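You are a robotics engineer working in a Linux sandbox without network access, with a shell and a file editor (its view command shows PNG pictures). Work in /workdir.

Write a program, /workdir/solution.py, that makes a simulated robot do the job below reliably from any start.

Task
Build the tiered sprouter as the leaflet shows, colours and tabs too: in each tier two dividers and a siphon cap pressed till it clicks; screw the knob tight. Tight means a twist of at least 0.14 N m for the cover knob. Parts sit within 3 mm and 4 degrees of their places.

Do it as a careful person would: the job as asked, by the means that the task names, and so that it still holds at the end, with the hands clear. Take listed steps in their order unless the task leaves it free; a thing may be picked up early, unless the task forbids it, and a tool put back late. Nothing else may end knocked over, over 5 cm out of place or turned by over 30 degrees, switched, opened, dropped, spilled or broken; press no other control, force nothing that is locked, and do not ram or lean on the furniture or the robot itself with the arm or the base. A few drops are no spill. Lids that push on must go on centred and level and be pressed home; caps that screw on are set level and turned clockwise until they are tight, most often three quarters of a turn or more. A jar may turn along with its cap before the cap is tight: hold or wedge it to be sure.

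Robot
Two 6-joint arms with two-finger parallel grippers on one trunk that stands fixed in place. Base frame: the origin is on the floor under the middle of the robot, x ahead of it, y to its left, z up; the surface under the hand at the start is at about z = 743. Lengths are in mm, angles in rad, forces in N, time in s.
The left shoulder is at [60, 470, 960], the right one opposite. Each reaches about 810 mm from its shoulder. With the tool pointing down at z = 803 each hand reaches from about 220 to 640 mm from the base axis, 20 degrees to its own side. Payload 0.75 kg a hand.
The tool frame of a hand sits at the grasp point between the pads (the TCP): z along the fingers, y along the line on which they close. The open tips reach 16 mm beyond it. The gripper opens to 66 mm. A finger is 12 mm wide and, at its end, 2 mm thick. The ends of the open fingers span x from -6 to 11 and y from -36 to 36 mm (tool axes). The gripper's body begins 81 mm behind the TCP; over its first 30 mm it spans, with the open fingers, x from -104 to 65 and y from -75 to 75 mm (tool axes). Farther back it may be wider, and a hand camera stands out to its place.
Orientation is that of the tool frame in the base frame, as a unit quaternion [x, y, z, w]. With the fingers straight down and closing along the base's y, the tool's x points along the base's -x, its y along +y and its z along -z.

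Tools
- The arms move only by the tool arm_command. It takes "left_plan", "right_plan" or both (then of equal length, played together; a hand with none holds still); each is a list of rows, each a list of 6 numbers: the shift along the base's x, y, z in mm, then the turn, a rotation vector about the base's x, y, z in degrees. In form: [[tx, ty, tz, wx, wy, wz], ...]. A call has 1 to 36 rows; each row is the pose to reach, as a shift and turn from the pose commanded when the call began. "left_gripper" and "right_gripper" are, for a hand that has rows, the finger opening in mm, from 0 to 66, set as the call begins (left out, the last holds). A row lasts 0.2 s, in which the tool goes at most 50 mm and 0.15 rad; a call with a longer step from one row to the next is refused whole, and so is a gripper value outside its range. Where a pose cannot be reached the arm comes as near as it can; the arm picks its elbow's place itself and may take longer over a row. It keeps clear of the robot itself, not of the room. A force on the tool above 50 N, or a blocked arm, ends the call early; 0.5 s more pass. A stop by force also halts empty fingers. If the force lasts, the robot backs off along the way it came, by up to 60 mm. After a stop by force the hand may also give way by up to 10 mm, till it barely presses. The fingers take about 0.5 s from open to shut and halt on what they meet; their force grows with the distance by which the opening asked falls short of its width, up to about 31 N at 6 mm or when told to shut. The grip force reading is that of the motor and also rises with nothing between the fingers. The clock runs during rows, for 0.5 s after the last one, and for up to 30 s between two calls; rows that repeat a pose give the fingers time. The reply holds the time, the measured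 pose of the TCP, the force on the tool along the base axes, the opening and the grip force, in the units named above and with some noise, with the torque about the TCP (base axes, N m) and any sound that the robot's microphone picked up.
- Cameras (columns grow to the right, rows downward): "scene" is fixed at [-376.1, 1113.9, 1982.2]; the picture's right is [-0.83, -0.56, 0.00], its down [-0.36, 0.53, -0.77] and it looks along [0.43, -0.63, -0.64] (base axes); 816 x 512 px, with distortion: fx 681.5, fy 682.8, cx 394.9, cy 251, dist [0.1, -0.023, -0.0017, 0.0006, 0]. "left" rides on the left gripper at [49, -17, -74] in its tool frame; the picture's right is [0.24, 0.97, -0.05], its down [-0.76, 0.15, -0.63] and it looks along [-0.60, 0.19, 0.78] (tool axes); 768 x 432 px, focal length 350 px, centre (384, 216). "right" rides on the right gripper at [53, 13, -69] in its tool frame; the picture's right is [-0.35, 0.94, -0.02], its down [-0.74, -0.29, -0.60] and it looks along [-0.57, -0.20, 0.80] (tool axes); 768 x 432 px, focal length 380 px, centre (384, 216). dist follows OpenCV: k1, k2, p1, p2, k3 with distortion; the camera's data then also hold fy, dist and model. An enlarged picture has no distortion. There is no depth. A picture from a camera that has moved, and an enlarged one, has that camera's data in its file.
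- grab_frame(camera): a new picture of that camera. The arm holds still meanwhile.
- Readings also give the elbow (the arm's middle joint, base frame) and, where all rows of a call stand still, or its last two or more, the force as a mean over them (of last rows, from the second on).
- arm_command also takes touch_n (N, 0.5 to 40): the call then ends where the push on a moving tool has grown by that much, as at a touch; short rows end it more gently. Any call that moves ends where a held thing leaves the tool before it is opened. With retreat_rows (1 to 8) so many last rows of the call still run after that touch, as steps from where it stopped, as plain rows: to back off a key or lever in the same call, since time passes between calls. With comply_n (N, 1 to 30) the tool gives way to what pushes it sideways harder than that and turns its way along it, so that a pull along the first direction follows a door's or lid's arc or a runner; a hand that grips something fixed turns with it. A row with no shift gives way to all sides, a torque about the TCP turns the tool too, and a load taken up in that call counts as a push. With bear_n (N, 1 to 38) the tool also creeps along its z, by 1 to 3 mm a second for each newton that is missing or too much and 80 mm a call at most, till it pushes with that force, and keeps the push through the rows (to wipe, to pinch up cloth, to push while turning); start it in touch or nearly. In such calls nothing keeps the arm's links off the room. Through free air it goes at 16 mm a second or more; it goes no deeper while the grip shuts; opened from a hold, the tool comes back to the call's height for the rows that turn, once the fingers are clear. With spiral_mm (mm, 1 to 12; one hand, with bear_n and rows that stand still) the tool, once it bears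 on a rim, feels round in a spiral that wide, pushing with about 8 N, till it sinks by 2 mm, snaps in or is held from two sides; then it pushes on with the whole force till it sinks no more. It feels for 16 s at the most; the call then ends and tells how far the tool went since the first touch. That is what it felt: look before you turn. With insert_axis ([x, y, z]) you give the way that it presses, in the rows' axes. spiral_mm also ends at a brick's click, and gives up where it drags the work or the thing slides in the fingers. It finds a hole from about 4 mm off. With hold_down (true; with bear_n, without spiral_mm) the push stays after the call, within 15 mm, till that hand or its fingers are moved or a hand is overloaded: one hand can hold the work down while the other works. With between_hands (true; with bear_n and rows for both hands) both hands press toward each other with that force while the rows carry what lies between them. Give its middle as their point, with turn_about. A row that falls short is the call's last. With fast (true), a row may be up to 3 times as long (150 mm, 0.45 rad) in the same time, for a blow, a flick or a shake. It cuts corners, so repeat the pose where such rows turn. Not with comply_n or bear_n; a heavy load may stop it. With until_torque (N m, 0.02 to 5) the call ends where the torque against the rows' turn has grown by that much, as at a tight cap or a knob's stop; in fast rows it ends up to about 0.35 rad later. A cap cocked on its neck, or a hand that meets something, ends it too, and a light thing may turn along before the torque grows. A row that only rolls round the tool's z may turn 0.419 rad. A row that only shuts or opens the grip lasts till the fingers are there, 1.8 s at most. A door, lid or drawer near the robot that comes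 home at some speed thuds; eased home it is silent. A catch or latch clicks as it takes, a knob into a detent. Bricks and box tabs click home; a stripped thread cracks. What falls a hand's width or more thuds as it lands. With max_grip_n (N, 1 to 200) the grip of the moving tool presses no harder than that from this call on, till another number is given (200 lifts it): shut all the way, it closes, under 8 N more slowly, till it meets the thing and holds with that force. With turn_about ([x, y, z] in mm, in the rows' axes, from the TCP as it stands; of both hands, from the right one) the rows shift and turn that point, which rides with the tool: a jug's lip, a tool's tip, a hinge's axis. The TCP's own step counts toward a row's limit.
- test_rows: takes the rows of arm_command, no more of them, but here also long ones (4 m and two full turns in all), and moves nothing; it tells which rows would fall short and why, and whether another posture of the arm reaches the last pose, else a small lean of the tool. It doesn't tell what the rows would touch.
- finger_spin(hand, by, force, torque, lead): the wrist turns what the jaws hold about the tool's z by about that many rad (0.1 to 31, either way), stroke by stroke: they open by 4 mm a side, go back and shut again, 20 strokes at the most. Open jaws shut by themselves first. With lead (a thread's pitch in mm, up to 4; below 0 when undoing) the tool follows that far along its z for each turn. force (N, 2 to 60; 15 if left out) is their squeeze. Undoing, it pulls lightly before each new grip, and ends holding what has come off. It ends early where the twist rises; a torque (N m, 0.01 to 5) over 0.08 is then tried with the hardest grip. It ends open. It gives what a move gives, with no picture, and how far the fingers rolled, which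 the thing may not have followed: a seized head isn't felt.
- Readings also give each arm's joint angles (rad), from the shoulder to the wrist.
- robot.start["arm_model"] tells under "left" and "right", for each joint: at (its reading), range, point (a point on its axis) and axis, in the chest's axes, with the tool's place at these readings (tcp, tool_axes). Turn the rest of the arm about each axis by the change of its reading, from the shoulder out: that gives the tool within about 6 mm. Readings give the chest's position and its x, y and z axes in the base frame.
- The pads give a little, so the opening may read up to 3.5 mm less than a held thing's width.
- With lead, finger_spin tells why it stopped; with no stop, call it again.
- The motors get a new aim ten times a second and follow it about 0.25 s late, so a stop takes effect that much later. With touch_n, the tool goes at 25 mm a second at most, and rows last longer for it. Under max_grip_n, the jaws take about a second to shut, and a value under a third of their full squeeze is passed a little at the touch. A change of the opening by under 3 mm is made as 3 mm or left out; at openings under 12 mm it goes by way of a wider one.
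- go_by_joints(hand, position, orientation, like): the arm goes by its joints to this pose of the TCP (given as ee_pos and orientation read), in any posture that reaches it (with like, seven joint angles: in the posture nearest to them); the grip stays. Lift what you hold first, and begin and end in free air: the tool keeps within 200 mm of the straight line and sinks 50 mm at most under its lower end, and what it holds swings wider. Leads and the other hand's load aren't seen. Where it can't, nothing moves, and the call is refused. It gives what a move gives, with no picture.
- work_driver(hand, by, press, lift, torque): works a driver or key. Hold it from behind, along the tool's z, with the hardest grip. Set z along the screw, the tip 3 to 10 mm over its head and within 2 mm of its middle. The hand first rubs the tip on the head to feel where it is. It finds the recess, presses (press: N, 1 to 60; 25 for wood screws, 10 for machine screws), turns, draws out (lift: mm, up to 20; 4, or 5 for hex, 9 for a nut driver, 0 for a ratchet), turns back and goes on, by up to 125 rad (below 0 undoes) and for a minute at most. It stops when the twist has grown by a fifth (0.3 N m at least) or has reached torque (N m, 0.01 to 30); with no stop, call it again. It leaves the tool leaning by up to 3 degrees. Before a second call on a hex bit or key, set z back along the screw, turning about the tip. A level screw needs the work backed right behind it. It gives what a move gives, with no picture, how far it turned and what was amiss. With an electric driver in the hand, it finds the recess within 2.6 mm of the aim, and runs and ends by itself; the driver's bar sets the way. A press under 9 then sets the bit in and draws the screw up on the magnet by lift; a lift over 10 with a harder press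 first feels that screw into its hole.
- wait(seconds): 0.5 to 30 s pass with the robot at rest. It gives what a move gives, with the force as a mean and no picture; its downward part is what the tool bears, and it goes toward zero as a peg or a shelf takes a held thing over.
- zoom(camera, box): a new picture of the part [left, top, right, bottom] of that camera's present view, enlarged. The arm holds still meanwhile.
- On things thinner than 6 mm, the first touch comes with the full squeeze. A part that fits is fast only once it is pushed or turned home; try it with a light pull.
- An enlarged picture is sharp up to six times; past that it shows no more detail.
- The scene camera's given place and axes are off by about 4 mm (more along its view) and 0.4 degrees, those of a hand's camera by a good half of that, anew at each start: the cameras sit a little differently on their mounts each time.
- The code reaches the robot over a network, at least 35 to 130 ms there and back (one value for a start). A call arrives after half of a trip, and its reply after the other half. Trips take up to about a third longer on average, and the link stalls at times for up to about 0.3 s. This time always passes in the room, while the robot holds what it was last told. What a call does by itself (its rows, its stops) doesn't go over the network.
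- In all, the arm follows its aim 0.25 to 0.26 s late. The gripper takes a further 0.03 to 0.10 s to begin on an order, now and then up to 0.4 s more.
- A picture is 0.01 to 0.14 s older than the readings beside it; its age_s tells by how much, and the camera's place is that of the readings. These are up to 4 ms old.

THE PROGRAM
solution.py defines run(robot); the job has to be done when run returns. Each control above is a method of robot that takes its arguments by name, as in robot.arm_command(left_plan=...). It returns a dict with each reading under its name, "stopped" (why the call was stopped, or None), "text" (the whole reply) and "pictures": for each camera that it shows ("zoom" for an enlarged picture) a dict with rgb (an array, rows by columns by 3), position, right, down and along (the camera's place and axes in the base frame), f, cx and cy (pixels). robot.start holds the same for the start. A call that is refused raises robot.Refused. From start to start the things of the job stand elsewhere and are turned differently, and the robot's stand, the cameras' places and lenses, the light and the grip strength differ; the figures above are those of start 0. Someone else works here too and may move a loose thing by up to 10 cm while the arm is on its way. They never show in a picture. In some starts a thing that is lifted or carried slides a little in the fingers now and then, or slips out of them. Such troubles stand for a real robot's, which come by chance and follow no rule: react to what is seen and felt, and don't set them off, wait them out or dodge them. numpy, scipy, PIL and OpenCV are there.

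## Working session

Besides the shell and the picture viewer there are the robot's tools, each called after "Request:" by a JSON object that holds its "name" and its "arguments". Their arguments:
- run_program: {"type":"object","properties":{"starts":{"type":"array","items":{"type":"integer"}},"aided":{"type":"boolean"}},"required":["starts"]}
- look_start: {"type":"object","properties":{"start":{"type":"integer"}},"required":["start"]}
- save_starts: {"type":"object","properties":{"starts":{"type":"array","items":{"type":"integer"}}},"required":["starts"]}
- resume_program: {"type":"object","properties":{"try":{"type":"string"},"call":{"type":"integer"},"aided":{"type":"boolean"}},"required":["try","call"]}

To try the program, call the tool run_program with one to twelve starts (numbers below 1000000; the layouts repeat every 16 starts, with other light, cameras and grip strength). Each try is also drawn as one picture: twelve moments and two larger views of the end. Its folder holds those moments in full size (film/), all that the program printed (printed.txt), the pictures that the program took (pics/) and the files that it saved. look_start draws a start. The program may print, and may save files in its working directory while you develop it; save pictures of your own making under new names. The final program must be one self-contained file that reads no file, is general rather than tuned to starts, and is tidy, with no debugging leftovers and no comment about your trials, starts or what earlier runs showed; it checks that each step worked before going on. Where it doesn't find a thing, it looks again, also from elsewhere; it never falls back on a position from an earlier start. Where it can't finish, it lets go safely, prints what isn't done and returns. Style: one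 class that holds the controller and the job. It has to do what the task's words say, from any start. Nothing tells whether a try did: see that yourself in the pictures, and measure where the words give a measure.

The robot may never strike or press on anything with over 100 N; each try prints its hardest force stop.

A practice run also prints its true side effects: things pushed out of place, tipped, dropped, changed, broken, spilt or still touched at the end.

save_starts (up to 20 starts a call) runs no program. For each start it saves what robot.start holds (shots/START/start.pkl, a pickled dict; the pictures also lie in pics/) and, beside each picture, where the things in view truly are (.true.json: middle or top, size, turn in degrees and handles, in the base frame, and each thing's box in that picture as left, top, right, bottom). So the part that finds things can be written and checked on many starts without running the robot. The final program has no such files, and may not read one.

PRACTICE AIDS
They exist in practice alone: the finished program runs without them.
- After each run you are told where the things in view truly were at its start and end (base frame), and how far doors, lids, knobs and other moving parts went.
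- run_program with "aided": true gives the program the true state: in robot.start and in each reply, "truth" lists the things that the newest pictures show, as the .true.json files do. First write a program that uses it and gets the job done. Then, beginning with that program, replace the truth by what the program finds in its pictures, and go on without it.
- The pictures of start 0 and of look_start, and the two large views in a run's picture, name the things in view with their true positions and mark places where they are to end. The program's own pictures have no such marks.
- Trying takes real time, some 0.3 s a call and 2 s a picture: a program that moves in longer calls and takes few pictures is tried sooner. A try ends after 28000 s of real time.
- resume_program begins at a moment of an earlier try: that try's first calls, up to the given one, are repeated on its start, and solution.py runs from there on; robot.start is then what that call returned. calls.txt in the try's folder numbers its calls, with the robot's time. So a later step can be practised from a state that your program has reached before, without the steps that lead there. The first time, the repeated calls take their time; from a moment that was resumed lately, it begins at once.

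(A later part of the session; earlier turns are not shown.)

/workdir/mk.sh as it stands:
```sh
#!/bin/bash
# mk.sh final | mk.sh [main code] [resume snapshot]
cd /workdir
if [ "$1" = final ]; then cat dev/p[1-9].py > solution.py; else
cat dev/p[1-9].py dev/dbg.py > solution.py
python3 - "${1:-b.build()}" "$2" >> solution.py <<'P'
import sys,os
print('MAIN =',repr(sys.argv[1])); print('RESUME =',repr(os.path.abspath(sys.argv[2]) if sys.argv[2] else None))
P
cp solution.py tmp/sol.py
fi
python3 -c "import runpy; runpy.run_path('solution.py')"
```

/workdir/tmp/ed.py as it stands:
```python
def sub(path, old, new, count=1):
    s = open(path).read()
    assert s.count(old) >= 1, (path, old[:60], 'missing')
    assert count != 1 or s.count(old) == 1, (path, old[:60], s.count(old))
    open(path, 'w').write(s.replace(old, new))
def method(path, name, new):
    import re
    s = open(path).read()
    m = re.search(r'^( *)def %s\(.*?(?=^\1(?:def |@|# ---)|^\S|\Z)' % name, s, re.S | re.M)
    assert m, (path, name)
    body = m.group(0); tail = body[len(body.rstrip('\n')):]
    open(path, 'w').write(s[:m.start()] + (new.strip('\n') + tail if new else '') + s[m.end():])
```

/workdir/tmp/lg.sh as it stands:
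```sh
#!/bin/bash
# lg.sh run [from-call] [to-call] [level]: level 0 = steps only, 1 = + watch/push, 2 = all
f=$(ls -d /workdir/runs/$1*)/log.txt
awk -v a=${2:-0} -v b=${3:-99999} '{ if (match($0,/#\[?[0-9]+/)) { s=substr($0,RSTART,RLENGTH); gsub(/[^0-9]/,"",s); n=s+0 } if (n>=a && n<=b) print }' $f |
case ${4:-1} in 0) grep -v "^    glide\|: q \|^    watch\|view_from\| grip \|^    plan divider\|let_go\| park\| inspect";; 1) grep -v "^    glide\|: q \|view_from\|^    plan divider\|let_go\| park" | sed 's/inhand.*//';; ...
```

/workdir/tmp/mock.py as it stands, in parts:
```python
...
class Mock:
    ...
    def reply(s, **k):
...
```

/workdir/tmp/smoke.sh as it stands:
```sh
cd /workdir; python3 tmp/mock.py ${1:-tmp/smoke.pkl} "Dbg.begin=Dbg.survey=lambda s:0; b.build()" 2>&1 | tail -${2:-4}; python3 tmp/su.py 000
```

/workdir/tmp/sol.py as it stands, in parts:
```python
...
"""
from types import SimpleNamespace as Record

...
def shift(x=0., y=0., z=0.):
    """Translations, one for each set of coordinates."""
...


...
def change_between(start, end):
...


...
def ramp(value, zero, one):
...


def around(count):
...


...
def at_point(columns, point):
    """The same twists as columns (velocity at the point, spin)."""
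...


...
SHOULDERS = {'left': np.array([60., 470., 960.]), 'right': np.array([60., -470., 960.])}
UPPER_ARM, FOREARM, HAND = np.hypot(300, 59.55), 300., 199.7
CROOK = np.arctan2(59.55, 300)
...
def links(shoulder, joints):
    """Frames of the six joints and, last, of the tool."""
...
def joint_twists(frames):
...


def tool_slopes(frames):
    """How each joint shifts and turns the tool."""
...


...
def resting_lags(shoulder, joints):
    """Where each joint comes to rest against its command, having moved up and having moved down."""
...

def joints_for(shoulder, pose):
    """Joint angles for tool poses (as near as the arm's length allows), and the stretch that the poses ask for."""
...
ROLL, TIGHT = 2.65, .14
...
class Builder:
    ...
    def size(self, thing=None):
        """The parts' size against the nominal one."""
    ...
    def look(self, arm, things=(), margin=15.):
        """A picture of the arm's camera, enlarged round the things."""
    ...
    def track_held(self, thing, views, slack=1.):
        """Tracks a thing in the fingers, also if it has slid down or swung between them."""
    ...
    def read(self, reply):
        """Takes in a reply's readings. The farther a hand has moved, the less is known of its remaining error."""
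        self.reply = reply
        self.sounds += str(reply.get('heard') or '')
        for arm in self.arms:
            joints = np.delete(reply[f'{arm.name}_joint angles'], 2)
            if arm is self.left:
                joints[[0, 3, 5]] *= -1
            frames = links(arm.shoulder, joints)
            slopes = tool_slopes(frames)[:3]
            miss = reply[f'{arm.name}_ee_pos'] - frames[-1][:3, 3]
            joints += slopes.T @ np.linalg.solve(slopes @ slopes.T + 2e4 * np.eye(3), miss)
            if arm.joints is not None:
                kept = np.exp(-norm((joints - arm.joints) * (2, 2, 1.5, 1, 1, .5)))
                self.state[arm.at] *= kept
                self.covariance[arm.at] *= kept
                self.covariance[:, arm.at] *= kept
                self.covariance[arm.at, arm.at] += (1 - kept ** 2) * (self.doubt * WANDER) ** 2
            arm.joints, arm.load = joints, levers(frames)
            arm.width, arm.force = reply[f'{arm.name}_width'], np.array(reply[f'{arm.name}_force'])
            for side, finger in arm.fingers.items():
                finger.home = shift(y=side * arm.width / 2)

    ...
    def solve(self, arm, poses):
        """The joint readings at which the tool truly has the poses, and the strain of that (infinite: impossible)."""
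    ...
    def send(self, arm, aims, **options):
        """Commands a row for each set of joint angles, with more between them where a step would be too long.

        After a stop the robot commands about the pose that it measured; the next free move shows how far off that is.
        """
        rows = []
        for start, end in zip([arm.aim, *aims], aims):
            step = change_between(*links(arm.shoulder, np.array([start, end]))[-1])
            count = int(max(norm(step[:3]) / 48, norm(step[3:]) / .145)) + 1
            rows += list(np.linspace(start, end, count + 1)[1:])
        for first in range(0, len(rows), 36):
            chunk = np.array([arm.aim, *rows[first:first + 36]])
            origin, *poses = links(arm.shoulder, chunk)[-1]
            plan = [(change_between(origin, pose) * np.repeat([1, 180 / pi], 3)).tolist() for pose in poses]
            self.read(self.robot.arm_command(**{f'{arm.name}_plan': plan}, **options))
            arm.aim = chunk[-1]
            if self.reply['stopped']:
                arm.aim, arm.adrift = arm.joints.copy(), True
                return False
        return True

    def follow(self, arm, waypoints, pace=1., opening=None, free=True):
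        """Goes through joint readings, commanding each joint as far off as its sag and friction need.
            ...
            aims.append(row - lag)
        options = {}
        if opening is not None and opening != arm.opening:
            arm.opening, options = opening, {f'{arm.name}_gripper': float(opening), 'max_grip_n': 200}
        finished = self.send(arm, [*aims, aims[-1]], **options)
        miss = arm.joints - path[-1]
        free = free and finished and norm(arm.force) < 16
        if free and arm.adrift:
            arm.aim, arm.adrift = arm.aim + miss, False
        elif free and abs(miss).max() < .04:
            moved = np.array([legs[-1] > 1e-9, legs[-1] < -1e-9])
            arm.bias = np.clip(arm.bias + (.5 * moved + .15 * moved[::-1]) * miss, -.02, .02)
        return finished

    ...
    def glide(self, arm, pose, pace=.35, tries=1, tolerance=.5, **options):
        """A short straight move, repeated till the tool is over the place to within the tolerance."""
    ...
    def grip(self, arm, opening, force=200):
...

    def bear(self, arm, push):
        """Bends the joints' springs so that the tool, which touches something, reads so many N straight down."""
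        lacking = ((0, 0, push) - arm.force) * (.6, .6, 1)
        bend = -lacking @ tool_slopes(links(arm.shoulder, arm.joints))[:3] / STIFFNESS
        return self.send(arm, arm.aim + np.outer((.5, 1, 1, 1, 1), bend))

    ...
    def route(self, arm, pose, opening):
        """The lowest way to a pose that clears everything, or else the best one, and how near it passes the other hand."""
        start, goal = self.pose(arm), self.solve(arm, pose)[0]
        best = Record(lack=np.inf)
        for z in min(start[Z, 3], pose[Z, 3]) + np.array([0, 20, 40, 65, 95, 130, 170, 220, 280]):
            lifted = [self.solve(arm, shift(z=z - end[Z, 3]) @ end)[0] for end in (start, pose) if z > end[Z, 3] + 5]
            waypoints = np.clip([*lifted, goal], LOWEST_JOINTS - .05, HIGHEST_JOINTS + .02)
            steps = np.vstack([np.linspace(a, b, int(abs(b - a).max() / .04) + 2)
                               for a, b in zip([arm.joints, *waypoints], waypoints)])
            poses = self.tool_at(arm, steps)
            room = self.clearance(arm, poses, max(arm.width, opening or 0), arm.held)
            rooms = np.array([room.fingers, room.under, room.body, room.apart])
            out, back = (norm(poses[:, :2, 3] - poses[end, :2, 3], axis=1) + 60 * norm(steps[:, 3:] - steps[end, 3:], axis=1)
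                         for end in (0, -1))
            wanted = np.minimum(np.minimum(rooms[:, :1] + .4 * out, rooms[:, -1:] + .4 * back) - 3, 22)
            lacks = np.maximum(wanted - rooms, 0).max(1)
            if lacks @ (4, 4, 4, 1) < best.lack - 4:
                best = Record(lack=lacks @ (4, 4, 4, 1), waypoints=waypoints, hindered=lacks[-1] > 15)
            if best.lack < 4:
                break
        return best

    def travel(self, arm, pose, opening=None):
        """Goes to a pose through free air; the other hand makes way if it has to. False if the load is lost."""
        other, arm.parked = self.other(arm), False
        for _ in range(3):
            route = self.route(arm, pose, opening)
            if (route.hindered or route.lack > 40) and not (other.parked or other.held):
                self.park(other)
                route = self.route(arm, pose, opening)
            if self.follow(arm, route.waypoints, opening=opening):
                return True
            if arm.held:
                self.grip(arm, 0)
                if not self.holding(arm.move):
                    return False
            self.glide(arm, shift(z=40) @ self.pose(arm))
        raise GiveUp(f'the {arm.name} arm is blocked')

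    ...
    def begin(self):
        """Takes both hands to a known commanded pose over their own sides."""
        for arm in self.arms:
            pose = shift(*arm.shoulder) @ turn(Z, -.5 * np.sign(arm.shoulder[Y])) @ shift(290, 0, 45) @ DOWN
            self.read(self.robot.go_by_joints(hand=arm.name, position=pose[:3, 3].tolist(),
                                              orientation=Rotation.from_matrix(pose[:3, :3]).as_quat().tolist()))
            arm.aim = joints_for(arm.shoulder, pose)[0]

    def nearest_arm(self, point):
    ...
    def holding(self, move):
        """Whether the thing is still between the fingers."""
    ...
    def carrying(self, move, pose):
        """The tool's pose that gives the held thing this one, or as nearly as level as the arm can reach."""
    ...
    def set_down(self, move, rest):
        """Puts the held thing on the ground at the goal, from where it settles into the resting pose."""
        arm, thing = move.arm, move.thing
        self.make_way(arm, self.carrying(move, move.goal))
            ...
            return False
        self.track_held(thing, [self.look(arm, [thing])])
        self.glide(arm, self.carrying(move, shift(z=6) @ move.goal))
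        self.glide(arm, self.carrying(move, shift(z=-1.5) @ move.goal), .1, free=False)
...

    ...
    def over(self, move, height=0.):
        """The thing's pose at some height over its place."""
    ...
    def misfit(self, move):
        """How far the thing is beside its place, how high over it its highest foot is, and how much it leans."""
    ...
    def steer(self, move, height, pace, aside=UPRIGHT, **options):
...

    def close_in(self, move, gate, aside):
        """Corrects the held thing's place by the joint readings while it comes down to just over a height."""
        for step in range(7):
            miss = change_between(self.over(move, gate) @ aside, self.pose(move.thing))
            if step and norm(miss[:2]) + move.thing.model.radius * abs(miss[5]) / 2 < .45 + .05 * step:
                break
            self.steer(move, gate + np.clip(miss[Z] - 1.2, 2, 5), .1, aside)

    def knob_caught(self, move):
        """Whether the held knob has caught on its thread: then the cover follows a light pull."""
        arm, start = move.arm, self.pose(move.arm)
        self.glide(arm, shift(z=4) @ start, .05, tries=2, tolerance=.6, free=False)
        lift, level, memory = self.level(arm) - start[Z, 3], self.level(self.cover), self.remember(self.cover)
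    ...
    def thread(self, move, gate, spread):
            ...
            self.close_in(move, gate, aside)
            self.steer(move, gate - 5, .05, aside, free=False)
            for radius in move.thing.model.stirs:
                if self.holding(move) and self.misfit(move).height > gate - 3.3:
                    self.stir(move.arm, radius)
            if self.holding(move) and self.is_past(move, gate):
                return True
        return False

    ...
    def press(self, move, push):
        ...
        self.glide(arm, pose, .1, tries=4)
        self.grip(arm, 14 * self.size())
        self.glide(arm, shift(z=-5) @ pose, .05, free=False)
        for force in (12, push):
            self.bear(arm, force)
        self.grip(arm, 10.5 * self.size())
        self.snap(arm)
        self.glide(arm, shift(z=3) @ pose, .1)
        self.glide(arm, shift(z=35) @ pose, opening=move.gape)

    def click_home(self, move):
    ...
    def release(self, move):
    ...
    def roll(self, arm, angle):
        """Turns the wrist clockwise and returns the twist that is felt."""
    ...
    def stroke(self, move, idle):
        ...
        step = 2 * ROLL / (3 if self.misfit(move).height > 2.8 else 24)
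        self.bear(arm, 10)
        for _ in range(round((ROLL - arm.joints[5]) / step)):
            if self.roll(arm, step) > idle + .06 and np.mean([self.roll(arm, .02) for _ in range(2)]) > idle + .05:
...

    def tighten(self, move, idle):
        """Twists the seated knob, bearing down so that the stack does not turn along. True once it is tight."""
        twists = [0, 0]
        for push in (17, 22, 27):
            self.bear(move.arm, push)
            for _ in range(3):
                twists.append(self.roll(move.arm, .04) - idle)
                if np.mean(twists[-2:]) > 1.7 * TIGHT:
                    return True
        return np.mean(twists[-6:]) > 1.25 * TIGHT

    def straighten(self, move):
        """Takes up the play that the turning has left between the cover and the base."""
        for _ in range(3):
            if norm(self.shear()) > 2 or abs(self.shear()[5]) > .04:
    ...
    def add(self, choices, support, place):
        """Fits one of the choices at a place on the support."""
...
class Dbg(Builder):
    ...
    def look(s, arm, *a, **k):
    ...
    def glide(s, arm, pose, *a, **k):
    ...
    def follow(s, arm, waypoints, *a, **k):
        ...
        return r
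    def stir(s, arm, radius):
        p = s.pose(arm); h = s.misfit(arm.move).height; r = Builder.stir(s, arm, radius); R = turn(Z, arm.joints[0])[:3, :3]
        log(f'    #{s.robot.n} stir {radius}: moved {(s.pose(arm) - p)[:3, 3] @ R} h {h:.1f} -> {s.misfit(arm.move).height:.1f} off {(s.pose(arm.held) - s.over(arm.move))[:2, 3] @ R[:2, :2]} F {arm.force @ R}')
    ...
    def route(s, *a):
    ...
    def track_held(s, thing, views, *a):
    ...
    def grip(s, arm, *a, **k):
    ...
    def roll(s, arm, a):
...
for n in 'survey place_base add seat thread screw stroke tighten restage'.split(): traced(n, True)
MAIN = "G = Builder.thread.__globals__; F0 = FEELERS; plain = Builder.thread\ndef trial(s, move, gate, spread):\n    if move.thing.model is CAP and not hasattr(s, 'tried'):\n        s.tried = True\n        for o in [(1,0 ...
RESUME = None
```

```bash
cd /workdir && cat > tmp/e.py <<'E'
from ed import *
P1,P2,P3,P4,P5,P6,D=[f'dev/{n}.py' for n in 'p1 p2 p3 p4 p5 p6 dbg'.split()]
sub(P3,'''        After a stop the robot commands about the pose that it measured; the next free move shows how far off that is.
''','''        A stop leaves both arms commanded to about where they are; the next free move shows how far off that is.
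''')
sub(P3,'''            step = change_between(*links(arm.shoulder, np.array([start, end]))[-1])
            count = int(max(norm(step[:3]) / 48, norm(step[3:]) / .145)) + 1
            rows += list(np.linspace(start, end, count + 1)[1:])
''','''            poses = links(arm.shoulder, np.linspace(start, end, int(abs(end - start).max() / .17) + 2))[-1]
            steps = np.array([change_between(*pair) for pair in zip(poses, poses[1:])])
            count = len(steps) * max(norm(steps[:, :3], axis=1).max() / 48, norm(steps[:, 3:], axis=1).max() / .145)
            rows += list(np.linspace(start, end, int(count) + 2)[1:])
''')
sub(P3,"""                arm.aim, arm.adrift = arm.joints.copy(), True
                return False
        return True
""",'''                for one in self.arms:
                    one.aim, one.adrift = one.joints.copy(), True
                return False
        return True

    def go_by_joints(self, arm, joints):
        """Moves the arm in a way that leaves it with a commanded pose that is known exactly."""
        pose = links(arm.shoulder, joints)[-1]
        self.read(self.robot.go_by_joints(hand=arm.name, position=pose[:3, 3].tolist(),
                                          orientation=Rotation.from_matrix(pose[:3, :3]).as_quat().tolist(),
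                                          like=np.insert(joints * SENSES[arm.name], 2, 0).tolist()))
        arm.aim, arm.adrift = joints, False
''')
sub(P3,'''            joints = np.delete(reply[f'{arm.name}_joint angles'], 2)
            if arm is self.left:
                joints[[0, 3, 5]] *= -1
''','''            joints = np.delete(reply[f'{arm.name}_joint angles'], 2) * SENSES[arm.name]
''')
sub(P1,"UPPER_ARM, FOREARM","SENSES = {'left': np.array([-1, 1, 1, -1, 1, -1]), 'right': np.ones(6)}\nUPPER_ARM, FOREARM")
sub(P1,"from types import","from contextlib import suppress\nfrom types import")
sub(P4,'''            self.read(self.robot.go_by_joints(hand=arm.name, position=pose[:3, 3].tolist(),
                                              orientation=Rotation.from_matrix(pose[:3, :3]).as_quat().tolist()))
            arm.aim = joints_for(arm.shoulder, pose)[0]
''','''            self.go_by_joints(arm, joints_for(arm.shoulder, pose)[0])
''')
sub(P3,"            arm.aim, arm.adrift = arm.aim + miss, False\n","            arm.aim = arm.aim + miss\n")
sub(P3,'''            if self.follow(arm, route.waypoints, opening=opening):
                return True
''','''            if self.follow(arm, route.waypoints, .5 if arm.held is self.base else 1, opening):
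                goal = route.waypoints[-1]
                if arm.adrift or abs(arm.joints - goal).max() > .3:
                    with suppress(self.robot.Refused):
                        self.go_by_joints(arm, goal - np.mean(resting_lags(arm.shoulder, goal), 0))
                return True
''')
sub(P3,'''        """The lowest way to a pose that clears everything, or else the best one, and how near it passes the other hand."""
        start, goal = self.pose(arm), self.solve(arm, pose)[0]
        best = Record(lack=np.inf)
        for z in min(start[Z, 3], pose[Z, 3]) + np.array([0, 20, 40, 65, 95, 130, 170, 220, 280]):
''','''        """The lowest way to a pose that clears everything, or else the best one. The heavy base is kept low."""
        start, goal = self.pose(arm), self.solve(arm, pose)[0]
        lifts = [0] if arm.held is self.base else [0, 20, 40, 65, 95, 130, 170, 220, 280]
        best = Record(lack=np.inf)
        for z in np.add(min(start[Z, 3], pose[Z, 3]), lifts):
''')
sub(P3,'''    def bear(self''','''    def sink(self, arm, depth):
        """Lowers the tool by the shoulder alone, which doesn't thrust it aside when it meets something."""
        slope = tool_slopes(links(arm.shoulder, arm.joints))[Z, 1]
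        return self.follow(arm, [arm.joints - (0, depth / slope, 0, 0, 0, 0)], .05, free=False)

    def bear(self''')
sub(P5,'''        self.track_held(thing, [self.look(arm, [thing])])
        self.glide(arm, self.carrying(move, shift(z=6)''','''        if thing is not self.base:
            self.track_held(thing, [self.look(arm, [thing])])
        self.glide(arm, self.carrying(move, shift(z=6)''')
method(P5,'close_in','''
    def close_in(self, move, gate, aside):
        """Brings the held thing, by the joint readings, to where sinking a little takes it through the gate."""
        slope = at_point(joint_twists(links(move.arm.shoulder, move.arm.joints)), self.over(move, gate)[:3, 3])[:3, 1]
        drift = slope[:2] / slope[Z]
        for step in range(7):
            miss = change_between(self.over(move, gate) @ aside, self.pose(move.thing))
            if step and norm(miss[:2] - drift * miss[Z]) + move.thing.model.radius * abs(miss[5]) / 2 < .45 + .05 * step:
                break
            above = np.clip(miss[Z] - 1.2, 2, 5)
            self.glide(move.arm, self.carrying(move, shift(*drift * above, above) @ self.over(move, gate) @ aside), .1)
''')
sub(P5,"            self.steer(move, gate - 5, .05, aside, free=False)\n","            self.sink(move.arm, self.misfit(move).height - gate + 5)\n")
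sub(P5,'''        self.glide(arm, shift(z=-5) @ pose, .05, free=False)
''','''        self.sink(arm, 5)
''')
sub(P5,'''        self.glide(arm, shift(z=3) @ pose, .1)
        self.glide(arm, shift(z=35) @ pose, opening=move.gape)
''','''        self.grip(arm, 14.5 * self.size())
        self.release(move)
        self.glide(arm, shift(z=35) @ pose)
''')
E
python3 tmp/e.py && ./mk.sh && tmp/smoke.sh; sed -i 's/plain = Builder.thread/plain = Dbg.thread/; s/^Builder.thread = trial/Dbg.thread = trial/' tmp/main.txt; ./mk.sh "$(cat tmp/main.txt)"
```

```text
Stopped: the knob does not screw down tight. Not fitted: knob.
mock ok 756
000/ 0 Bps |25 Tp:. |51 Dp:.:. |85 Dp:.:. |119 Crpsrpsp:. |174 Tp:. |201 Dp:.:. |235 Dp:.:. |269 Crpsrpsp:. |325 Tp:. |352 Dp:.:. |386 Dp:.:. |420 Crpsp:. |460 Vp:. |487 Kp:.kototoooootooooooo GIVEUP the knob does not screw down tight
```

Request:
{"name": "run_program", "arguments": {"starts": [5,8,10], "aided": true}}

```text
start 5: the program ran to its end; ended at 914 s after 565 calls; force stops 0; side effects: none; picture: runs/040_start5/film.png
truly, at the start (base frame, mm): sprouter base middle [417.0, 42.0, 763.0], turned -160.0 degrees; green tier middle [525.0, -186.0, 770.0], turned 85.0 degrees; bed divider middle [358.0, -306.0, 762.0], turned 86.0 degrees; bed divider middle [383.0, -342.0, 762.0], turned 83.0 degrees; yellow tier middle [405.0, 244.0, 771.0], turned -103.0 degrees; bed divider middle [339.0, -386.0, 762.0], turned -116.0 degrees; bed divider middle [521.0, -325.0, 762.0], turned 86.0 degrees; orange tier middle [386.0, -204.0, 770.0], turned -100.0 degrees; bed divider middle [516.0, -382.0, 762.0], turned -117.0 degrees; bed divider middle [483.0, -427.0, 762.0], turned 83.0 degrees; sprouter cover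 middle [546.0, 252.0, 766.0], turned 72.0 degrees; siphon cap middle [656.0, 403.0, 750.0], turned 12.0 degrees; siphon cap middle [657.0, 447.0, 750.0], turned -161.0 degrees; siphon cap middle [388.0, 375.0, 758.0], turned -83.0 degrees; cover knob middle [363.0, 449.0, 760.0], turned 88.0 degrees; divider board middle [449.0, -266.0, 751.0], turned -100.0 degrees
truly, at the end (base frame, mm): sprouter base middle [361.0, 51.0, 763.0], turned 162.0 degrees; green tier middle [352.0, 53.0, 799.0], turned 162.0 degrees; bed divider middle [358.0, -306.0, 762.0], turned 86.0 degrees; bed divider middle [383.0, -342.0, 762.0], turned 83.0 degrees; yellow tier middle [405.0, 244.0, 771.0], turned -103.0 degrees; bed divider middle [339.0, -386.0, 762.0], turned -116.0 degrees; bed divider middle [521.0, -325.0, 762.0], turned 86.0 degrees; orange tier middle [386.0, -204.0, 770.0], turned -100.0 degrees; bed divider middle [516.0, -382.0, 762.0], turned -117.0 degrees; bed divider middle [483.0, -427.0, 762.0], turned 83.0 degrees; sprouter cover middle [359.0, 50.0, 830.0], turned -18.0 degrees; cover knob middle [359.0, 50.0, 845.0], turned 5.0 degrees; siphon board middle [473.0, 308.0, 746.0], turned -91.0 degrees; divider board middle [449.0, -266.0, 751.0], turned -100.0 degrees
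The sprouter is built and its knob is tight.

start 8: the program ran to its end; ended at 941 s after 590 calls; force stops 0; side effects: none; picture: runs/040_start8/film.png
truly, at the start (base frame, mm): sprouter base middle [509.0, 31.0, 763.0], turned 21.0 degrees; green tier middle [526.0, 322.0, 770.0], turned 98.0 degrees; bed divider middle [373.0, -322.0, 762.0], turned 94.0 degrees; bed divider middle [376.0, -358.0, 762.0], turned 109.0 degrees; yellow tier middle [516.0, -154.0, 771.0], turned 97.0 degrees; bed divider middle [366.0, -392.0, 762.0], turned 99.0 degrees; bed divider middle [495.0, -319.0, 762.0], turned -74.0 degrees; orange tier middle [362.0, -185.0, 771.0], turned 92.0 degrees; bed divider middle [510.0, -356.0, 762.0], turned 116.0 degrees; bed divider middle [513.0, -380.0, 762.0], turned 121.0 degrees; sprouter cover middle [393.0, 288.0, 765.0], turned 99.0 degrees; siphon cap middle [606.0, 294.0, 758.0], turned -28.0 degrees; siphon cap middle [616.0, 489.0, 750.0], turned -48.0 degrees; siphon cap middle [313.0, 307.0, 758.0], turned 77.0 degrees; cover knob middle [314.0, 396.0, 759.0], turned 161.0 degrees; divider board middle [442.0, -249.0, 751.0], turned -86.0 degrees
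truly, at the end (base frame, mm): sprouter base middle [377.0, 53.0, 763.0], turned -31.0 degrees; green tier middle [384.0, 48.0, 800.0], turned -31.0 degrees; bed divider middle [373.0, -322.0, 762.0], turned 94.0 degrees; bed divider middle [376.0, -358.0, 762.0], turned 109.0 degrees; yellow tier middle [516.0, -154.0, 771.0], turned 97.0 degrees; bed divider middle [366.0, -392.0, 762.0], turned 99.0 degrees; bed divider middle [495.0, -319.0, 762.0], turned -74.0 degrees; orange tier middle [362.0, -185.0, 771.0], turned 92.0 degrees; bed divider middle [510.0, -356.0, 762.0], turned 116.0 degrees; bed divider middle [513.0, -380.0, 762.0], turned 121.0 degrees; sprouter cover middle [375.0, 53.0, 830.0], turned 149.0 degrees; siphon cap middle [624.0, 288.0, 750.0], turned -7.0 degrees; siphon cap middle [616.0, 489.0, 750.0], turned -48.0 degrees; cover knob middle [375.0, 53.0, 846.0], turned 78.0 degrees; siphon board middle [446.0, 348.0, 745.0], turned -83.0 degrees; divider board middle [442.0, -249.0, 751.0], turned -86.0 degrees
The sprouter is built and its knob is tight.

start 10: the program ran to its end; ended at 951 s after 611 calls; force stops 0; side effects: none; picture: runs/040_start10/film.png
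truly, at the start (base frame, mm): sprouter base middle [360.0, -60.0, 763.0], turned -111.0 degrees; green tier middle [413.0, 170.0, 769.0], turned -99.0 degrees; bed divider middle [303.0, -415.0, 762.0], turned 84.0 degrees; bed divider middle [299.0, -451.0, 762.0], turned 84.0 degrees; yellow tier middle [549.0, 137.0, 769.0], turned -104.0 degrees; bed divider middle [299.0, -492.0, 762.0], turned 66.0 degrees; bed divider middle [472.0, -419.0, 762.0], turned 86.0 degrees; orange tier middle [454.0, -289.0, 770.0], turned -102.0 degrees; bed divider middle [467.0, -459.0, 762.0], turned 88.0 degrees; bed divider middle [433.0, -483.0, 762.0], turned 81.0 degrees; sprouter cover middle [316.0, -280.0, 765.0], turned 84.0 degrees; siphon cap middle [668.0, 230.0, 749.0], turned -24.0 degrees; siphon cap middle [590.0, 326.0, 757.0], turned -75.0 degrees; siphon cap middle [412.0, 349.0, 757.0], turned -152.0 degrees; cover knob middle [384.0, 337.0, 759.0], turned -55.0 degrees; divider board middle [384.0, -355.0, 751.0], turned -96.0 degrees
truly, at the end (base frame, mm): sprouter base middle [344.0, -16.0, 763.0], turned -107.0 degrees; green tier middle [342.0, -24.0, 799.0], turned -107.0 degrees; bed divider middle [303.0, -415.0, 762.0], turned 84.0 degrees; bed divider middle [299.0, -451.0, 762.0], turned 84.0 degrees; yellow tier middle [549.0, 137.0, 769.0], turned -104.0 degrees; bed divider middle [299.0, -492.0, 762.0], turned 66.0 degrees; bed divider middle [472.0, -419.0, 762.0], turned 86.0 degrees; orange tier middle [454.0, -289.0, 770.0], turned -102.0 degrees; bed divider middle [467.0, -459.0, 762.0], turned 88.0 degrees; bed divider middle [433.0, -483.0, 762.0], turned 81.0 degrees; sprouter cover middle [345.0, -17.0, 830.0], turned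 73.0 degrees; siphon cap middle [668.0, 230.0, 749.0], turned -24.0 degrees; siphon cap middle [590.0, 322.0, 757.0], turned -83.0 degrees; cover knob middle [345.0, -17.0, 845.0], turned 35.0 degrees; divider board middle [384.0, -355.0, 751.0], turned -96.0 degrees; siphon board middle [489.0, 209.0, 745.0], turned -100.0 degrees
The sprouter is built and its knob is tight.
```

```bash
cd /workdir; python3 tmp/su.py 040; for s in 5 8 10; do echo == $s; grep -h "TRIAL\| stir \| past " runs/040_start$s/log.txt | sed 's/moved \[[^]]*\]//; s/ F \[.*//; s/  */ /g; s/#[0-9]* //; s/top [0-9.]* -> //' | tr '\n' ' ' | sed 's/\(TRIAL ([^)]*) [A-Za-z]*\)/\1\n/g' | cut -c1-260; echo; grep -h " bear " runs/040_start$s/log.txt | grep -v "bear 10" | cut -c5-110; done
```

```text
040/5 54 Bp!s |82 Tp:. |114 Crpsp:.~:.~:.:.~:.:.~~~:.~:.:.~~~:.~:.~ |284 Vp:. |320 Kp:.k.kooooooooot END 565 914.1
040/8 62 Bp!!!s |93 Tp#!LX?p:.~ |147 Crpsrpsp:.~:.:.~:.~:.~~:.~:.~~~:.~:.~~~:.~~:.~P |351 Vp:. |379 Kp:.k.kooooooot END 590 940.6
040/10 60 Bps |90 TpL?p:...~ |166 Crpsrpsp:.~~~:.~:.:.~~:.~~:.~~~:.:.:.~~:.~~~:. |361 Vp:.~ |393 Kp:.kooooooot END 611 950.8
== 5
 past 6 True: h 1.5 2.5 off [-1.5 -0.7] -> [-1.4 -1. ]  stir 3: h 12.0 -> 5.5 off [-0.1 1.2]  past 12 True: h 5.5 5.8 off [-0.1 1.2] -> [-0.3 0.2]  TRIAL (1, 0) True
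  stir 3: h 8.8 -> 6.1 off [-1.1 0.4]  past 12 True: h 6.1 6.1 off [-1.1 0.4] -> [-1.1 0.4]  TRIAL (0, 1) True
  past 12 True: h 6.2 6.4 off [-2.3 0.1] -> [-0.4 0.1]  TRIAL (-1, 0) True
  stir 3: h 11.1 -> 4.8 off [-0.1 1.3]  past 12 True: h 4.8 4.9 off [-0.1 1.3] -> [-0.1 1.3]  TRIAL (0, -1) True
  past 12 True: h 7.5 7.1 off [-0.9 1.8] -> [-0.4 0.6]  TRIAL (1.3, 1.3) True
  stir 3: h 12.4 -> 12.3 off [-0.9 -0.6]  stir 5: h 12.3 -> 12.0 off [ 0.6 -1.3]  stir 7: h 12.0 -> 12.1 off [ 2. -1.8]  past 12 False: h 12.1 12.1 off [ 2. -1.8] -> [ 2. -1.8]  TRIAL (-1.3, 1.3) False
  stir 3: h 9.8 -> 6.9 off [-0.2 0. ]  past 12 True: h 6.9 7.0 off [-0.2 0. ] -> [0.4 0.4]  TRIAL (-1.3, -1.3) True
  past 12 True: h 6.4 6.6 off [-0.6 0.4] -> [-0.3 0.1]  TRIAL (1.3, -1.3) True
  stir 3: h 12.3 -> 12.3 off [2.3 2.7]  stir 5: h 12.3 -> 11.9 off [3.7 2.5]  stir 7: h 11.9 -> 11.8 off [6.2 2.9]  past 12 False: h 11.8 11.9 off [6.2 2.9] -> [6.2 2.9]  TRIAL (2.8, 0) False
  stir 3: h 12.2 -> 7.0 off [-2.3 1.4]  past 12 True: h 7.0 7.1 off [-2.3 1.4] -> [-0.3 0.5]  TRIAL (0, 2.8) True
  stir 3: h 8.8 -> 6.9 off [-0.7 -0.3]  past 12 True: h 6.9 7.0 off [-0.7 -0.3] -> [-0.7 -0.3]  past 6 True: h 1.5 2.6 off [-0.9 -0.7] -> [-0.7 -0.4]  past 10 False: h 10.0 10.6 off [1.6 0.1] -> [2.3 0.1]  past 10 True: h 7.5 7.5 off [-0.3 0.1] -> [-0.5 -0.3] 

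#279 bear 16: moved [ 0.4 -0.  -0.2] z 817.0 F [ 2.7  0.1 18.2] w 15.7 tilt 3 
#280 bear 23: moved [ 0. -0. -0.] z 817.0 F [ 2.6 -0.4 21.9] w 15.7 tilt 4 
#281 bear 30: moved [-0.2 -0.2 -1.2] z 815.8 F [ 3.2  0.9 28. ] w 15.7 tilt 4 snap
#535 bear 17: moved [-0.1 -0.  -0.2] z 857.0 F [-3.  -0.9 14.9] w 30.1 tilt 1 
#539 bear 22: moved [0.  0.1 0. ] z 857.0 F [-4.1 -0.5 18.8] w 30.1 tilt 1 
#543 bear 27: moved [-0.1  0.  -1. ] z 856.1 F [11.9  0.2 30.1] w 30.1 tilt 1 
== 8
 stir 3: h 3.4 -> 1.3 off [-0.7 0.2]  past 6 True: h 1.3 2.7 off [-0.7 0.2] -> [-0.9 0.4]  stir 3: h 11.7 -> 6.0 off [-0.2 0.8]  past 12 True: h 6.0 6.4 off [-0.2 0.8] -> [-0.1 0.2]  TRIAL (1, 0) True
  past 12 True: h 6.8 6.9 off [-1.4 0.7] -> [-0.2 0. ]  TRIAL (0, 1) True
  stir 3: h 11.6 -> 7.8 off [-1. -0.]  past 12 True: h 7.8 8.0 off [-1. -0.] -> [-0.2 0.2]  TRIAL (-1, 0) True
  stir 3: h 10.8 -> 5.8 off [-1.2 -0.3]  past 12 True: h 5.8 6.0 off [-1.2 -0.3] -> [-0.2 0.1]  TRIAL (0, -1) True
  stir 3: h 11.7 -> 11.0 off [1.7 1.5]  stir 5: h 11.0 -> 4.5 off [1. 0.9]  past 12 True: h 4.5 4.6 off [1. 0.9] -> [-0.1 0.4]  TRIAL (1.3, 1.3) True
  stir 3: h 10.9 -> 7.3 off [-1.3 -0.1]  past 12 True: h 7.3 7.4 off [-1.3 -0.1] -> [-0. 0.4]  TRIAL (-1.3, 1.3) True
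  stir 3: h 12.0 -> 11.8 off [ 2.8 -1.4]  stir 5: h 11.8 -> 11.7 off [ 4.3 -2. ]  stir 7: h 11.7 -> 11.5 off [ 4.6 -2. ]  past 12 False: h 11.5 11.6 off [ 4.6 -2. ] -> [ 4.6 -2. ]  TRIAL (-1.3, -1.3) False
  stir 3: h 11.6 -> 6.8 off [1.7 0.1]  past 12 True: h 6.8 7.2 off [1.7 0.1] -> [0.2 0.3]  TRIAL (1.3, -1.3) True
  stir 3: h 12.0 -> 11.6 off [4.7 2. ]  stir 5: h 11.6 -> 11.4 off [7.1 1.2]  stir 7: h 11.4 -> 9.7 off [6.3 2.6]  past 12 False: h 9.7 13.7 off [6.3 2.6] -> [2.9 1.1]  TRIAL (2.8, 0) False
  stir 3: h 12.2 -> 11.9 off [0.1 2.2]  stir 5: h 11.9 -> 5.2 off [-2. 1.8]  past 12 True: h 5.2 5.5 off [-2. 1.8] -> [-0.2 0.2]  TRIAL (0, 2.8) True
  stir 3: h 11.3 -> 7.5 off [-0.1 -0.2]  past 12 True: h 7.5 7.8 off [-0.1 -0.2] -> [-0.2 0. ]  past 6 True: h 1.9 3.2 off [-0.1 -0.3] -> [-0. -0.1]  past 10 False: h 9.3 9.6 off [ 0.7 -0.4] -> [1.6 0.3]  past 10 True: h 6.0 6.6 off [-0.5 -0.2] -> [0.2 0.4] 

#329 bear 16: moved [-0.1  0.1 -1.8] z 813.1 F [ 4.2  0.4 18.2] w 15.3 tilt 22 
#330 bear 23: moved [-1.  -0.1 -4.1] z 809.0 F [ 4.9  0.4 19.6] w 15.3 tilt 22 
#342 bear 12: moved [-0.3 -0.  -0. ] z 823.7 F [ 5.   0.1 10.7] w 15.0 tilt 1 
#343 bear 15: moved [-1.3 -0.5 -5.2] z 818.5 F [-5.2 -0.2 11. ] w 15.9 tilt 1 
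#345 bear 16: moved [-0.1 -0.  -0.2] z 818.4 F [ 9.4 -0.9 15.4] w 15.6 tilt 0 
#346 bear 23: moved [ 0.   0.1 -0.3] z 818.1 F [ 4.   0.1 22.1] w 15.6 tilt 0 
#347 bear 30: moved [ 0.6  0.1 -0.7] z 817.4 F [-1.2  1.3 27.3] w 15.6 tilt 0 snap
#571 bear 17: moved [ 0.3  0.6 -1.5] z 856.8 F [ 7.3 -0.5 15.3] w 29.7 tilt 0 
#575 bear 22: moved [ 0.1 -0.1 -0.1] z 854.2 F [ 0.6 -0.1 18.7] w 30.0 tilt 0 
#579 bear 27: moved [ -2.2  -0.1 -12.7] z 839.9 F [ 1.7  1.3 20. ] w 26.7 tilt 1 
== 10
 past 6 False: h 2.4 7.3 off [-0.4 -0.3] -> [-1. 0.5]  past 6 False: h 2.4 7.1 off [-0.8 -0.3] -> [-1.8 0.2]  stir 3: h 2.8 -> 0.3 off [-0.3 0.8]  past 6 True: h 0.3 1.5 off [-0.3 0.8] -> [0. 1.3]  stir 3: h 11.8 -> 11.1 off [ 4. -1.]  stir 5: h 11.1 -> 11.0 o
  stir 3: h 11.3 -> 4.0 off [-1.6 0.3]  past 12 True: h 4.0 4.3 off [-1.6 0.3] -> [-0.2 0.3]  TRIAL (0, 1) True
  past 12 True: h 7.3 7.5 off [-1.8 -0.4] -> [-0.3 0.3]  TRIAL (-1, 0) True
  stir 3: h 11.9 -> 11.7 off [-1.8 -0.8]  stir 5: h 11.7 -> 0.8 off [-4.3 0.4]  past 12 True: h 0.8 1.5 off [-4.3 0.4] -> [-0.5 0.1]  TRIAL (0, -1) True
  stir 3: h 11.5 -> 11.4 off [ 3.3 -0.4]  stir 5: h 11.4 -> 0.5 off [1.9 0.1]  past 12 True: h 0.5 1.4 off [1.9 0.1] -> [0.2 0.2]  TRIAL (1.3, 1.3) True
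  stir 3: h 11.6 -> 11.3 off [3.7 1.2]  stir 5: h 11.3 -> 10.9 off [3.7 2. ]  stir 7: h 10.9 -> 2.6 off [-0.6 1.3]  past 12 True: h 2.6 4.7 off [-0.6 1.3] -> [ 0.2 -0.2]  TRIAL (-1.3, 1.3) True
  past 12 True: h 7.5 7.4 off [-2.4 0.3] -> [-0.1 0.3]  TRIAL (-1.3, -1.3) True
  past 12 True: h 6.1 6.1 off [-0.7 -0.7] -> [-0.3 -0. ]  TRIAL (1.3, -1.3) True
  stir 3: h 11.9 -> 10.7 off [ 4.4 -4.9]  stir 5: h 10.7 -> 6.2 off [ 3.2 -2.9]  past 12 False: h 6.2 10.5 off [ 3.2 -2.9] -> [-0. -0.1]  TRIAL (2.8, 0) False
  stir 3: h 11.7 -> 11.6 off [4.2 2. ]  stir 5: h 11.6 -> 11.7 off [5.9 2.6]  stir 7: h 11.7 -> 11.7 off [7.1 2.9]  past 12 False: h 11.7 11.7 off [7.1 2.9] -> [7.1 2.9]  TRIAL (0, 2.8) False
  past 12 True: h 7.4 7.3 off [-1.2 0.4] -> [-0.1 0.4]  stir 3: h 3.8 -> 2.2 off [0.4 1.2]  past 6 True: h 2.2 3.1 off [0.4 1.2] -> [0.5 1.3]  past 10 True: h 6.3 6.4 off [ 0.4 -0.5] -> [-0.6 -0.5] 

#357 bear 16: moved [ 0.4 -0.2 -0.5] z 813.7 F [ 3.9  1.  17.2] w 15.3 tilt 29 
#358 bear 23: moved [-0.1  0.3 -2.4] z 811.3 F [ 2.8 -1.8 25.7] w 15.3 tilt 29 snap
#581 bear 17: moved [-0.1  0.3 -1.7] z 852.4 F [-2.6 -0.6 15. ] w 29.9 tilt 1 
#585 bear 22: moved [ -3.9   0.6 -10.3] z 840.2 F [10.   0.1 20.1] w 26.1 tilt 1 
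#589 bear 27: moved [ 0.1 -0.1 -0.3] z 839.8 F [ 3.1  0.2 29.1] w 25.9 tilt 2 
```

```bash
cd /workdir && for a in "5 528 552" "8 564 590" "10 574 600"; do set -- $a; W=110 tmp/lg.sh 040_start$1 $2 $3 1 | grep "roll\|bear\|watch_knob" | sed 's/  */ /g'; done;  W=150 tmp/lg.sh 040_start8 100 116 2 | grep -v "glide\|None stops"
```

```text
 #530 bear 10: moved [-0.1 0.1 -0.1] z 857.3 F [-3.5 0.4 13.7] w 30.1 tilt 1 
 #532 roll 0.22 q5 -2.21 T 0.14 F [-2. 2.9 13.7] z 857.2 
 #533 roll 0.02 q5 -2.19 T 0.18 F [-1.7 2.6 13.9] z 857.2 
 #534 roll 0.02 q5 -2.17 T 0.2 F [-2. 2. 14.6] z 857.2 
 #535 bear 17: moved [-0.1 -0. -0.2] z 857.0 F [-3. -0.9 14.9] w 30.1 tilt 1 
 #536 roll 0.04 q5 -2.13 T 0.16 F [ 3.4 -4.7 18.5] z 857.0 
 #537 roll 0.04 q5 -2.09 T 0.23 F [ 3.1 -4.8 17.9] z 857.0 
 #538 roll 0.04 q5 -2.05 T 0.24 F [ 2.6 -3.5 19. ] z 857.0 
 #539 bear 22: moved [0. 0.1 0. ] z 857.0 F [-4.1 -0.5 18.8] w 30.1 tilt 1 
 #540 roll 0.04 q5 -2.02 T 0.28 F [-2.9 3.6 17.8] z 857.0 
 #541 roll 0.04 q5 -1.98 T 0.24 F [-3. 3.7 19. ] z 857.0 
 #542 roll 0.04 q5 -1.93 T 0.27 F [-5.1 6.4 18.4] z 857.0 
 #543 bear 27: moved [-0.1 0. -1. ] z 856.1 F [11.9 0.2 30.1] w 30.1 tilt 1 
 #544 roll 0.04 q5 -1.88 T 0.1 F [ 5.9 -6.9 28.4] z 854.5 
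 #545 roll 0.04 q5 -1.86 T 0.28 F [ 0.2 -0.1 26.1] z 853.6 
 #546 roll 0.04 q5 -1.81 T 0.22 F [ 5.1 -5.2 27. ] z 852.3 
 watch_knob True h 0.1 shear [-1.3 -1.9 0.1] tool off [-0.7 0.9 -5.4] [ 0.7 -2.9]
 #567 roll 0.22 q5 2.42 T 0.09 F [ 1. -2.1 0.1] z 858.4 
 #568 roll 0.22 q5 2.62 T 0.24 F [-0.8 0.4 0.6] z 858.3 
 #569 roll 0.02 q5 2.65 T 0.24 F [-2.1 1.4 0.4] z 858.3 
 #570 roll 0.02 q5 2.67 T 0.25 F [-2. 0.6 0.3] z 858.3 
 #571 bear 17: moved [ 0.3 0.6 -1.5] z 856.8 F [ 7.3 -0.5 15.3] w 29.7 tilt 0 
 #572 roll 0.04 q5 2.71 T 0.14 F [ 2.1 -3.5 15.6] z 855.7 
 #573 roll 0.04 q5 2.74 T 0.27 F [ 1.6 -2.8 13.9] z 854.7 
 #574 roll 0.04 q5 2.79 T 0.17 F [ 6.6 -10.5 16.3] z 854.2 
 #575 bear 22: moved [ 0.1 -0.1 -0.1] z 854.2 F [ 0.6 -0.1 18.7] w 30.0 tilt 0 
 #576 roll 0.04 q5 2.83 T 0.26 F [ 2.7 -2.1 17.4] z 853.0 
 #577 roll 0.04 q5 2.86 T 0.2 F [ 1.2 -1.1 17.9] z 852.7 
 #578 roll 0.04 q5 2.90 T 0.21 F [ 1.1 -0.7 17.8] z 852.6 
 #579 bear 27: moved [ -2.2 -0.1 -12.7] z 839.9 F [ 1.7 1.3 20. ] w 26.7 tilt 1 
 #580 roll 0.04 q5 2.93 T 0.42 F [ 6.1 -6.4 22.2] z 839.9 
 watch_knob True h 0.3 shear [1.9 0.2 0.2] tool off [ 2.2 3.4 -17.2] [2.4 0.8]
 #578 roll 0.22 q5 -0.23 T 0.13 F [ 4.6 -7. 16.6] z 854.1 
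 #579 roll 0.02 q5 -0.21 T 0.11 F [ 1.1 -1.9 14.8] z 854.1 
 #580 roll 0.02 q5 -0.19 T 0.12 F [ 1.3 -2.3 14.3] z 854.1 
 #581 bear 17: moved [-0.1 0.3 -1.7] z 852.4 F [-2.6 -0.6 15. ] w 29.9 tilt 1 
 #582 roll 0.04 q5 -0.15 T 0.1 F [-2.4 4.8 13.3] z 852.0 
 #585 bear 22: moved [ -3.9 0.6 -10.3] z 840.2 F [10. 0.1 20.1] w 26.1 tilt 1 
 #586 roll 0.04 q5 -0.03 T 0.14 F [ 2.6 -6. 17.9] z 840.2 
 #587 roll 0.04 q5 0.00 T 0.16 F [-0.1 0.3 17.2] z 840.1 
 #588 roll 0.04 q5 0.04 T 0.2 F [-1.1 2.1 15.9] z 840.1 
 #589 bear 27: moved [ 0.1 -0.1 -0.3] z 839.8 F [ 3.1 0.2 29.1] w 25.9 tilt 2 
 #590 roll 0.04 q5 0.07 T 0.29 F [-3.4 3.9 27.8] z 840.0 
 #591 roll 0.04 q5 0.11 T 0.31 F [ 5. -9.1 32. ] z 840.0 
 watch_knob True h -0.1 shear [ 0.9 -2.5 -0.2] tool off [ -1.6 3.5 -17.8] [ 0.9 -2.3]
    #102 grip (0,) w 2.4 N 33.1 F [1.7 0.5 5.4]
#103 t=219 seat .
  #[104] r base: q 0.89 sc 0.79 sh 1.00 su 2 at [380.  60. 762.] err [ 3.4  7.2 -1.1] yaw 1.2 tilt 0.3/0
  #105 arm_command: stopped in row 6 (left hand): the held thing left the tool; the commanded pose is now the measured one stopped in row 6 (left hand
    !! lag [  363.  -164.   305.     4.  -132. -1501.] [-3.7  1.1 -0.4]
    #106 grip (0,) w 0.0 N 24.8 F [-2.6  1.7 -1.7]
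#106 t=223 lose green tier
  #106 seat FAILED
#106 t=223 search ['green tier'] .
#106 t=223 view_from left [518.42, 265.46, 748.65] 330 68
  #[109] l cover: q 0.97 sc 0.98 sh 0.77 su 0 at [394. 297. 765.] err [ 0.9  8.5 -0. ] yaw 0.9 tilt 0.0/0
  #[109] l green tier: q 0.82 sc 0.72 sh 0.95 su 1 at [510. 324. 769.] err [ 0.3 10.6 -0.9] yaw 0.6 tilt 0.6/0
#109 t=226 inspect green tier
#109 t=226 view_from left [511.34, 314.33, 769.08] 270 62 -0.33
  #[111] l green tier: q 0.98 sc 0.84 sh 0.75 su 1 at [510. 323. 769.] err [ 0.2 10.5 -0.8] yaw 0.7 tilt 0.5/0
    mark green tier [0.0, 0.75] True
    plan green tier: left cost 1.9 tilts 0 0 w 2.5 goal [381.  61. 777.] lean 0 yaw -30 cpu 0.0
#111 t=231 view_from right [380.88, 61.05, 771.19] 310 40 1.03 .
#113 t=233 pick .
  #[115] l green tier: q 0.86 sc 0.88 sh 0.28 su 0 at [510. 323. 769.] err [-0.1 10.2 -0.8] yaw 0.6 tilt 0.5/0
```

```bash
cd /workdir && cat > tmp/e.py <<'E'
from ed import *
P1,P2,P3,P4,P5,P6,D=[f'dev/{n}.py' for n in 'p1 p2 p3 p4 p5 p6 dbg'.split()]
method(P3,'stir','''
    def stir(self, arm, radius, toward):
        """Commands the tool once round a small circle, by its waist and its wrist, whose middle drifts by a shift."""
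        joints, angles = [0, 1, 4], np.r_[around(8), 0]
        slopes = tool_slopes(links(arm.shoulder, arm.joints))[:3, joints]
        bends = np.zeros((len(angles) + 3, 6))
        bends[:, joints] = np.outer(ramp(np.arange(len(bends)), -1, 4), np.linalg.solve(slopes, toward))
        bends[:-3, 0] += radius * np.cos(angles) / norm(slopes[:, 0])
        bends[:-3, 4] += .7 * radius * np.sin(angles) / HAND
        return self.send(arm, arm.aim + bends)
''')
sub(P5,'''                if self.holding(move) and self.misfit(move).height > gate - 3.3:
                    self.stir(move.arm, radius)
''','''                if self.holding(move) and self.misfit(move).height > gate - 3.3:
                    back = (self.over(move) @ aside - self.pose(move.thing))[:2, 3]
                    self.stir(move.arm, radius, (*.7 * back, -.6))
''')
sub(D,"def stir(s, arm, radius):","def stir(s, arm, radius, *a):"); sub(D,"Builder.stir(s, arm, radius)","Builder.stir(s, arm, radius, *a)")
sub(P5,"        self.bear(arm, 10)\n","        self.sink(arm, 1.5)\n")
method(P5,'tighten','''
    def tighten(self, move, idle):
        """Twists the seated knob, and bears down if need be so that the stack does not turn along. True once tight."""
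        arm, twists, level = move.arm, [0, 0], self.level(move.arm)
        for push in (0, 0, 13, 19, 25):
            if arm.joints[5] > ROLL or self.level(arm) < level - 1.5:
                break
            if push:
                self.bear(arm, push)
            twists += [self.roll(arm, .04) - idle for _ in range(3)]
            if np.mean(twists[-3:]) > 1.6 * TIGHT:
                break
        return np.convolve(twists, np.ones(3) / 3).max() > 1.3 * TIGHT
''')
sub(P5,"self.grip(arm, 14 * self.size())","self.grip(arm, 13 * self.size())")
sub(P5,"self.grip(arm, 10.5 * self.size())","self.grip(arm, 9.5 * self.size())")
sub(P5,"self.grip(arm, 14.5 * self.size())","self.grip(arm, 14 * self.size())")
E
python3 tmp/e.py && ./mk.sh && tmp/smoke.sh && ./mk.sh
```

```text
Stopped: the knob does not screw down tight. Not fitted: knob.
mock ok 732
000/ 0 Bps |25 Tp:. |51 Dp:.:. |85 Dp:.:. |119 Crpsrpsp:. |174 Tp:. |201 Dp:.:. |235 Dp:.:. |269 Crpsrpsp:. |325 Tp:. |352 Dp:.:. |386 Dp:.:. |420 Crpsp:. |460 Vp:. |487 Kp:.kooooooooootoooo GIVEUP the knob does not screw down tight
```

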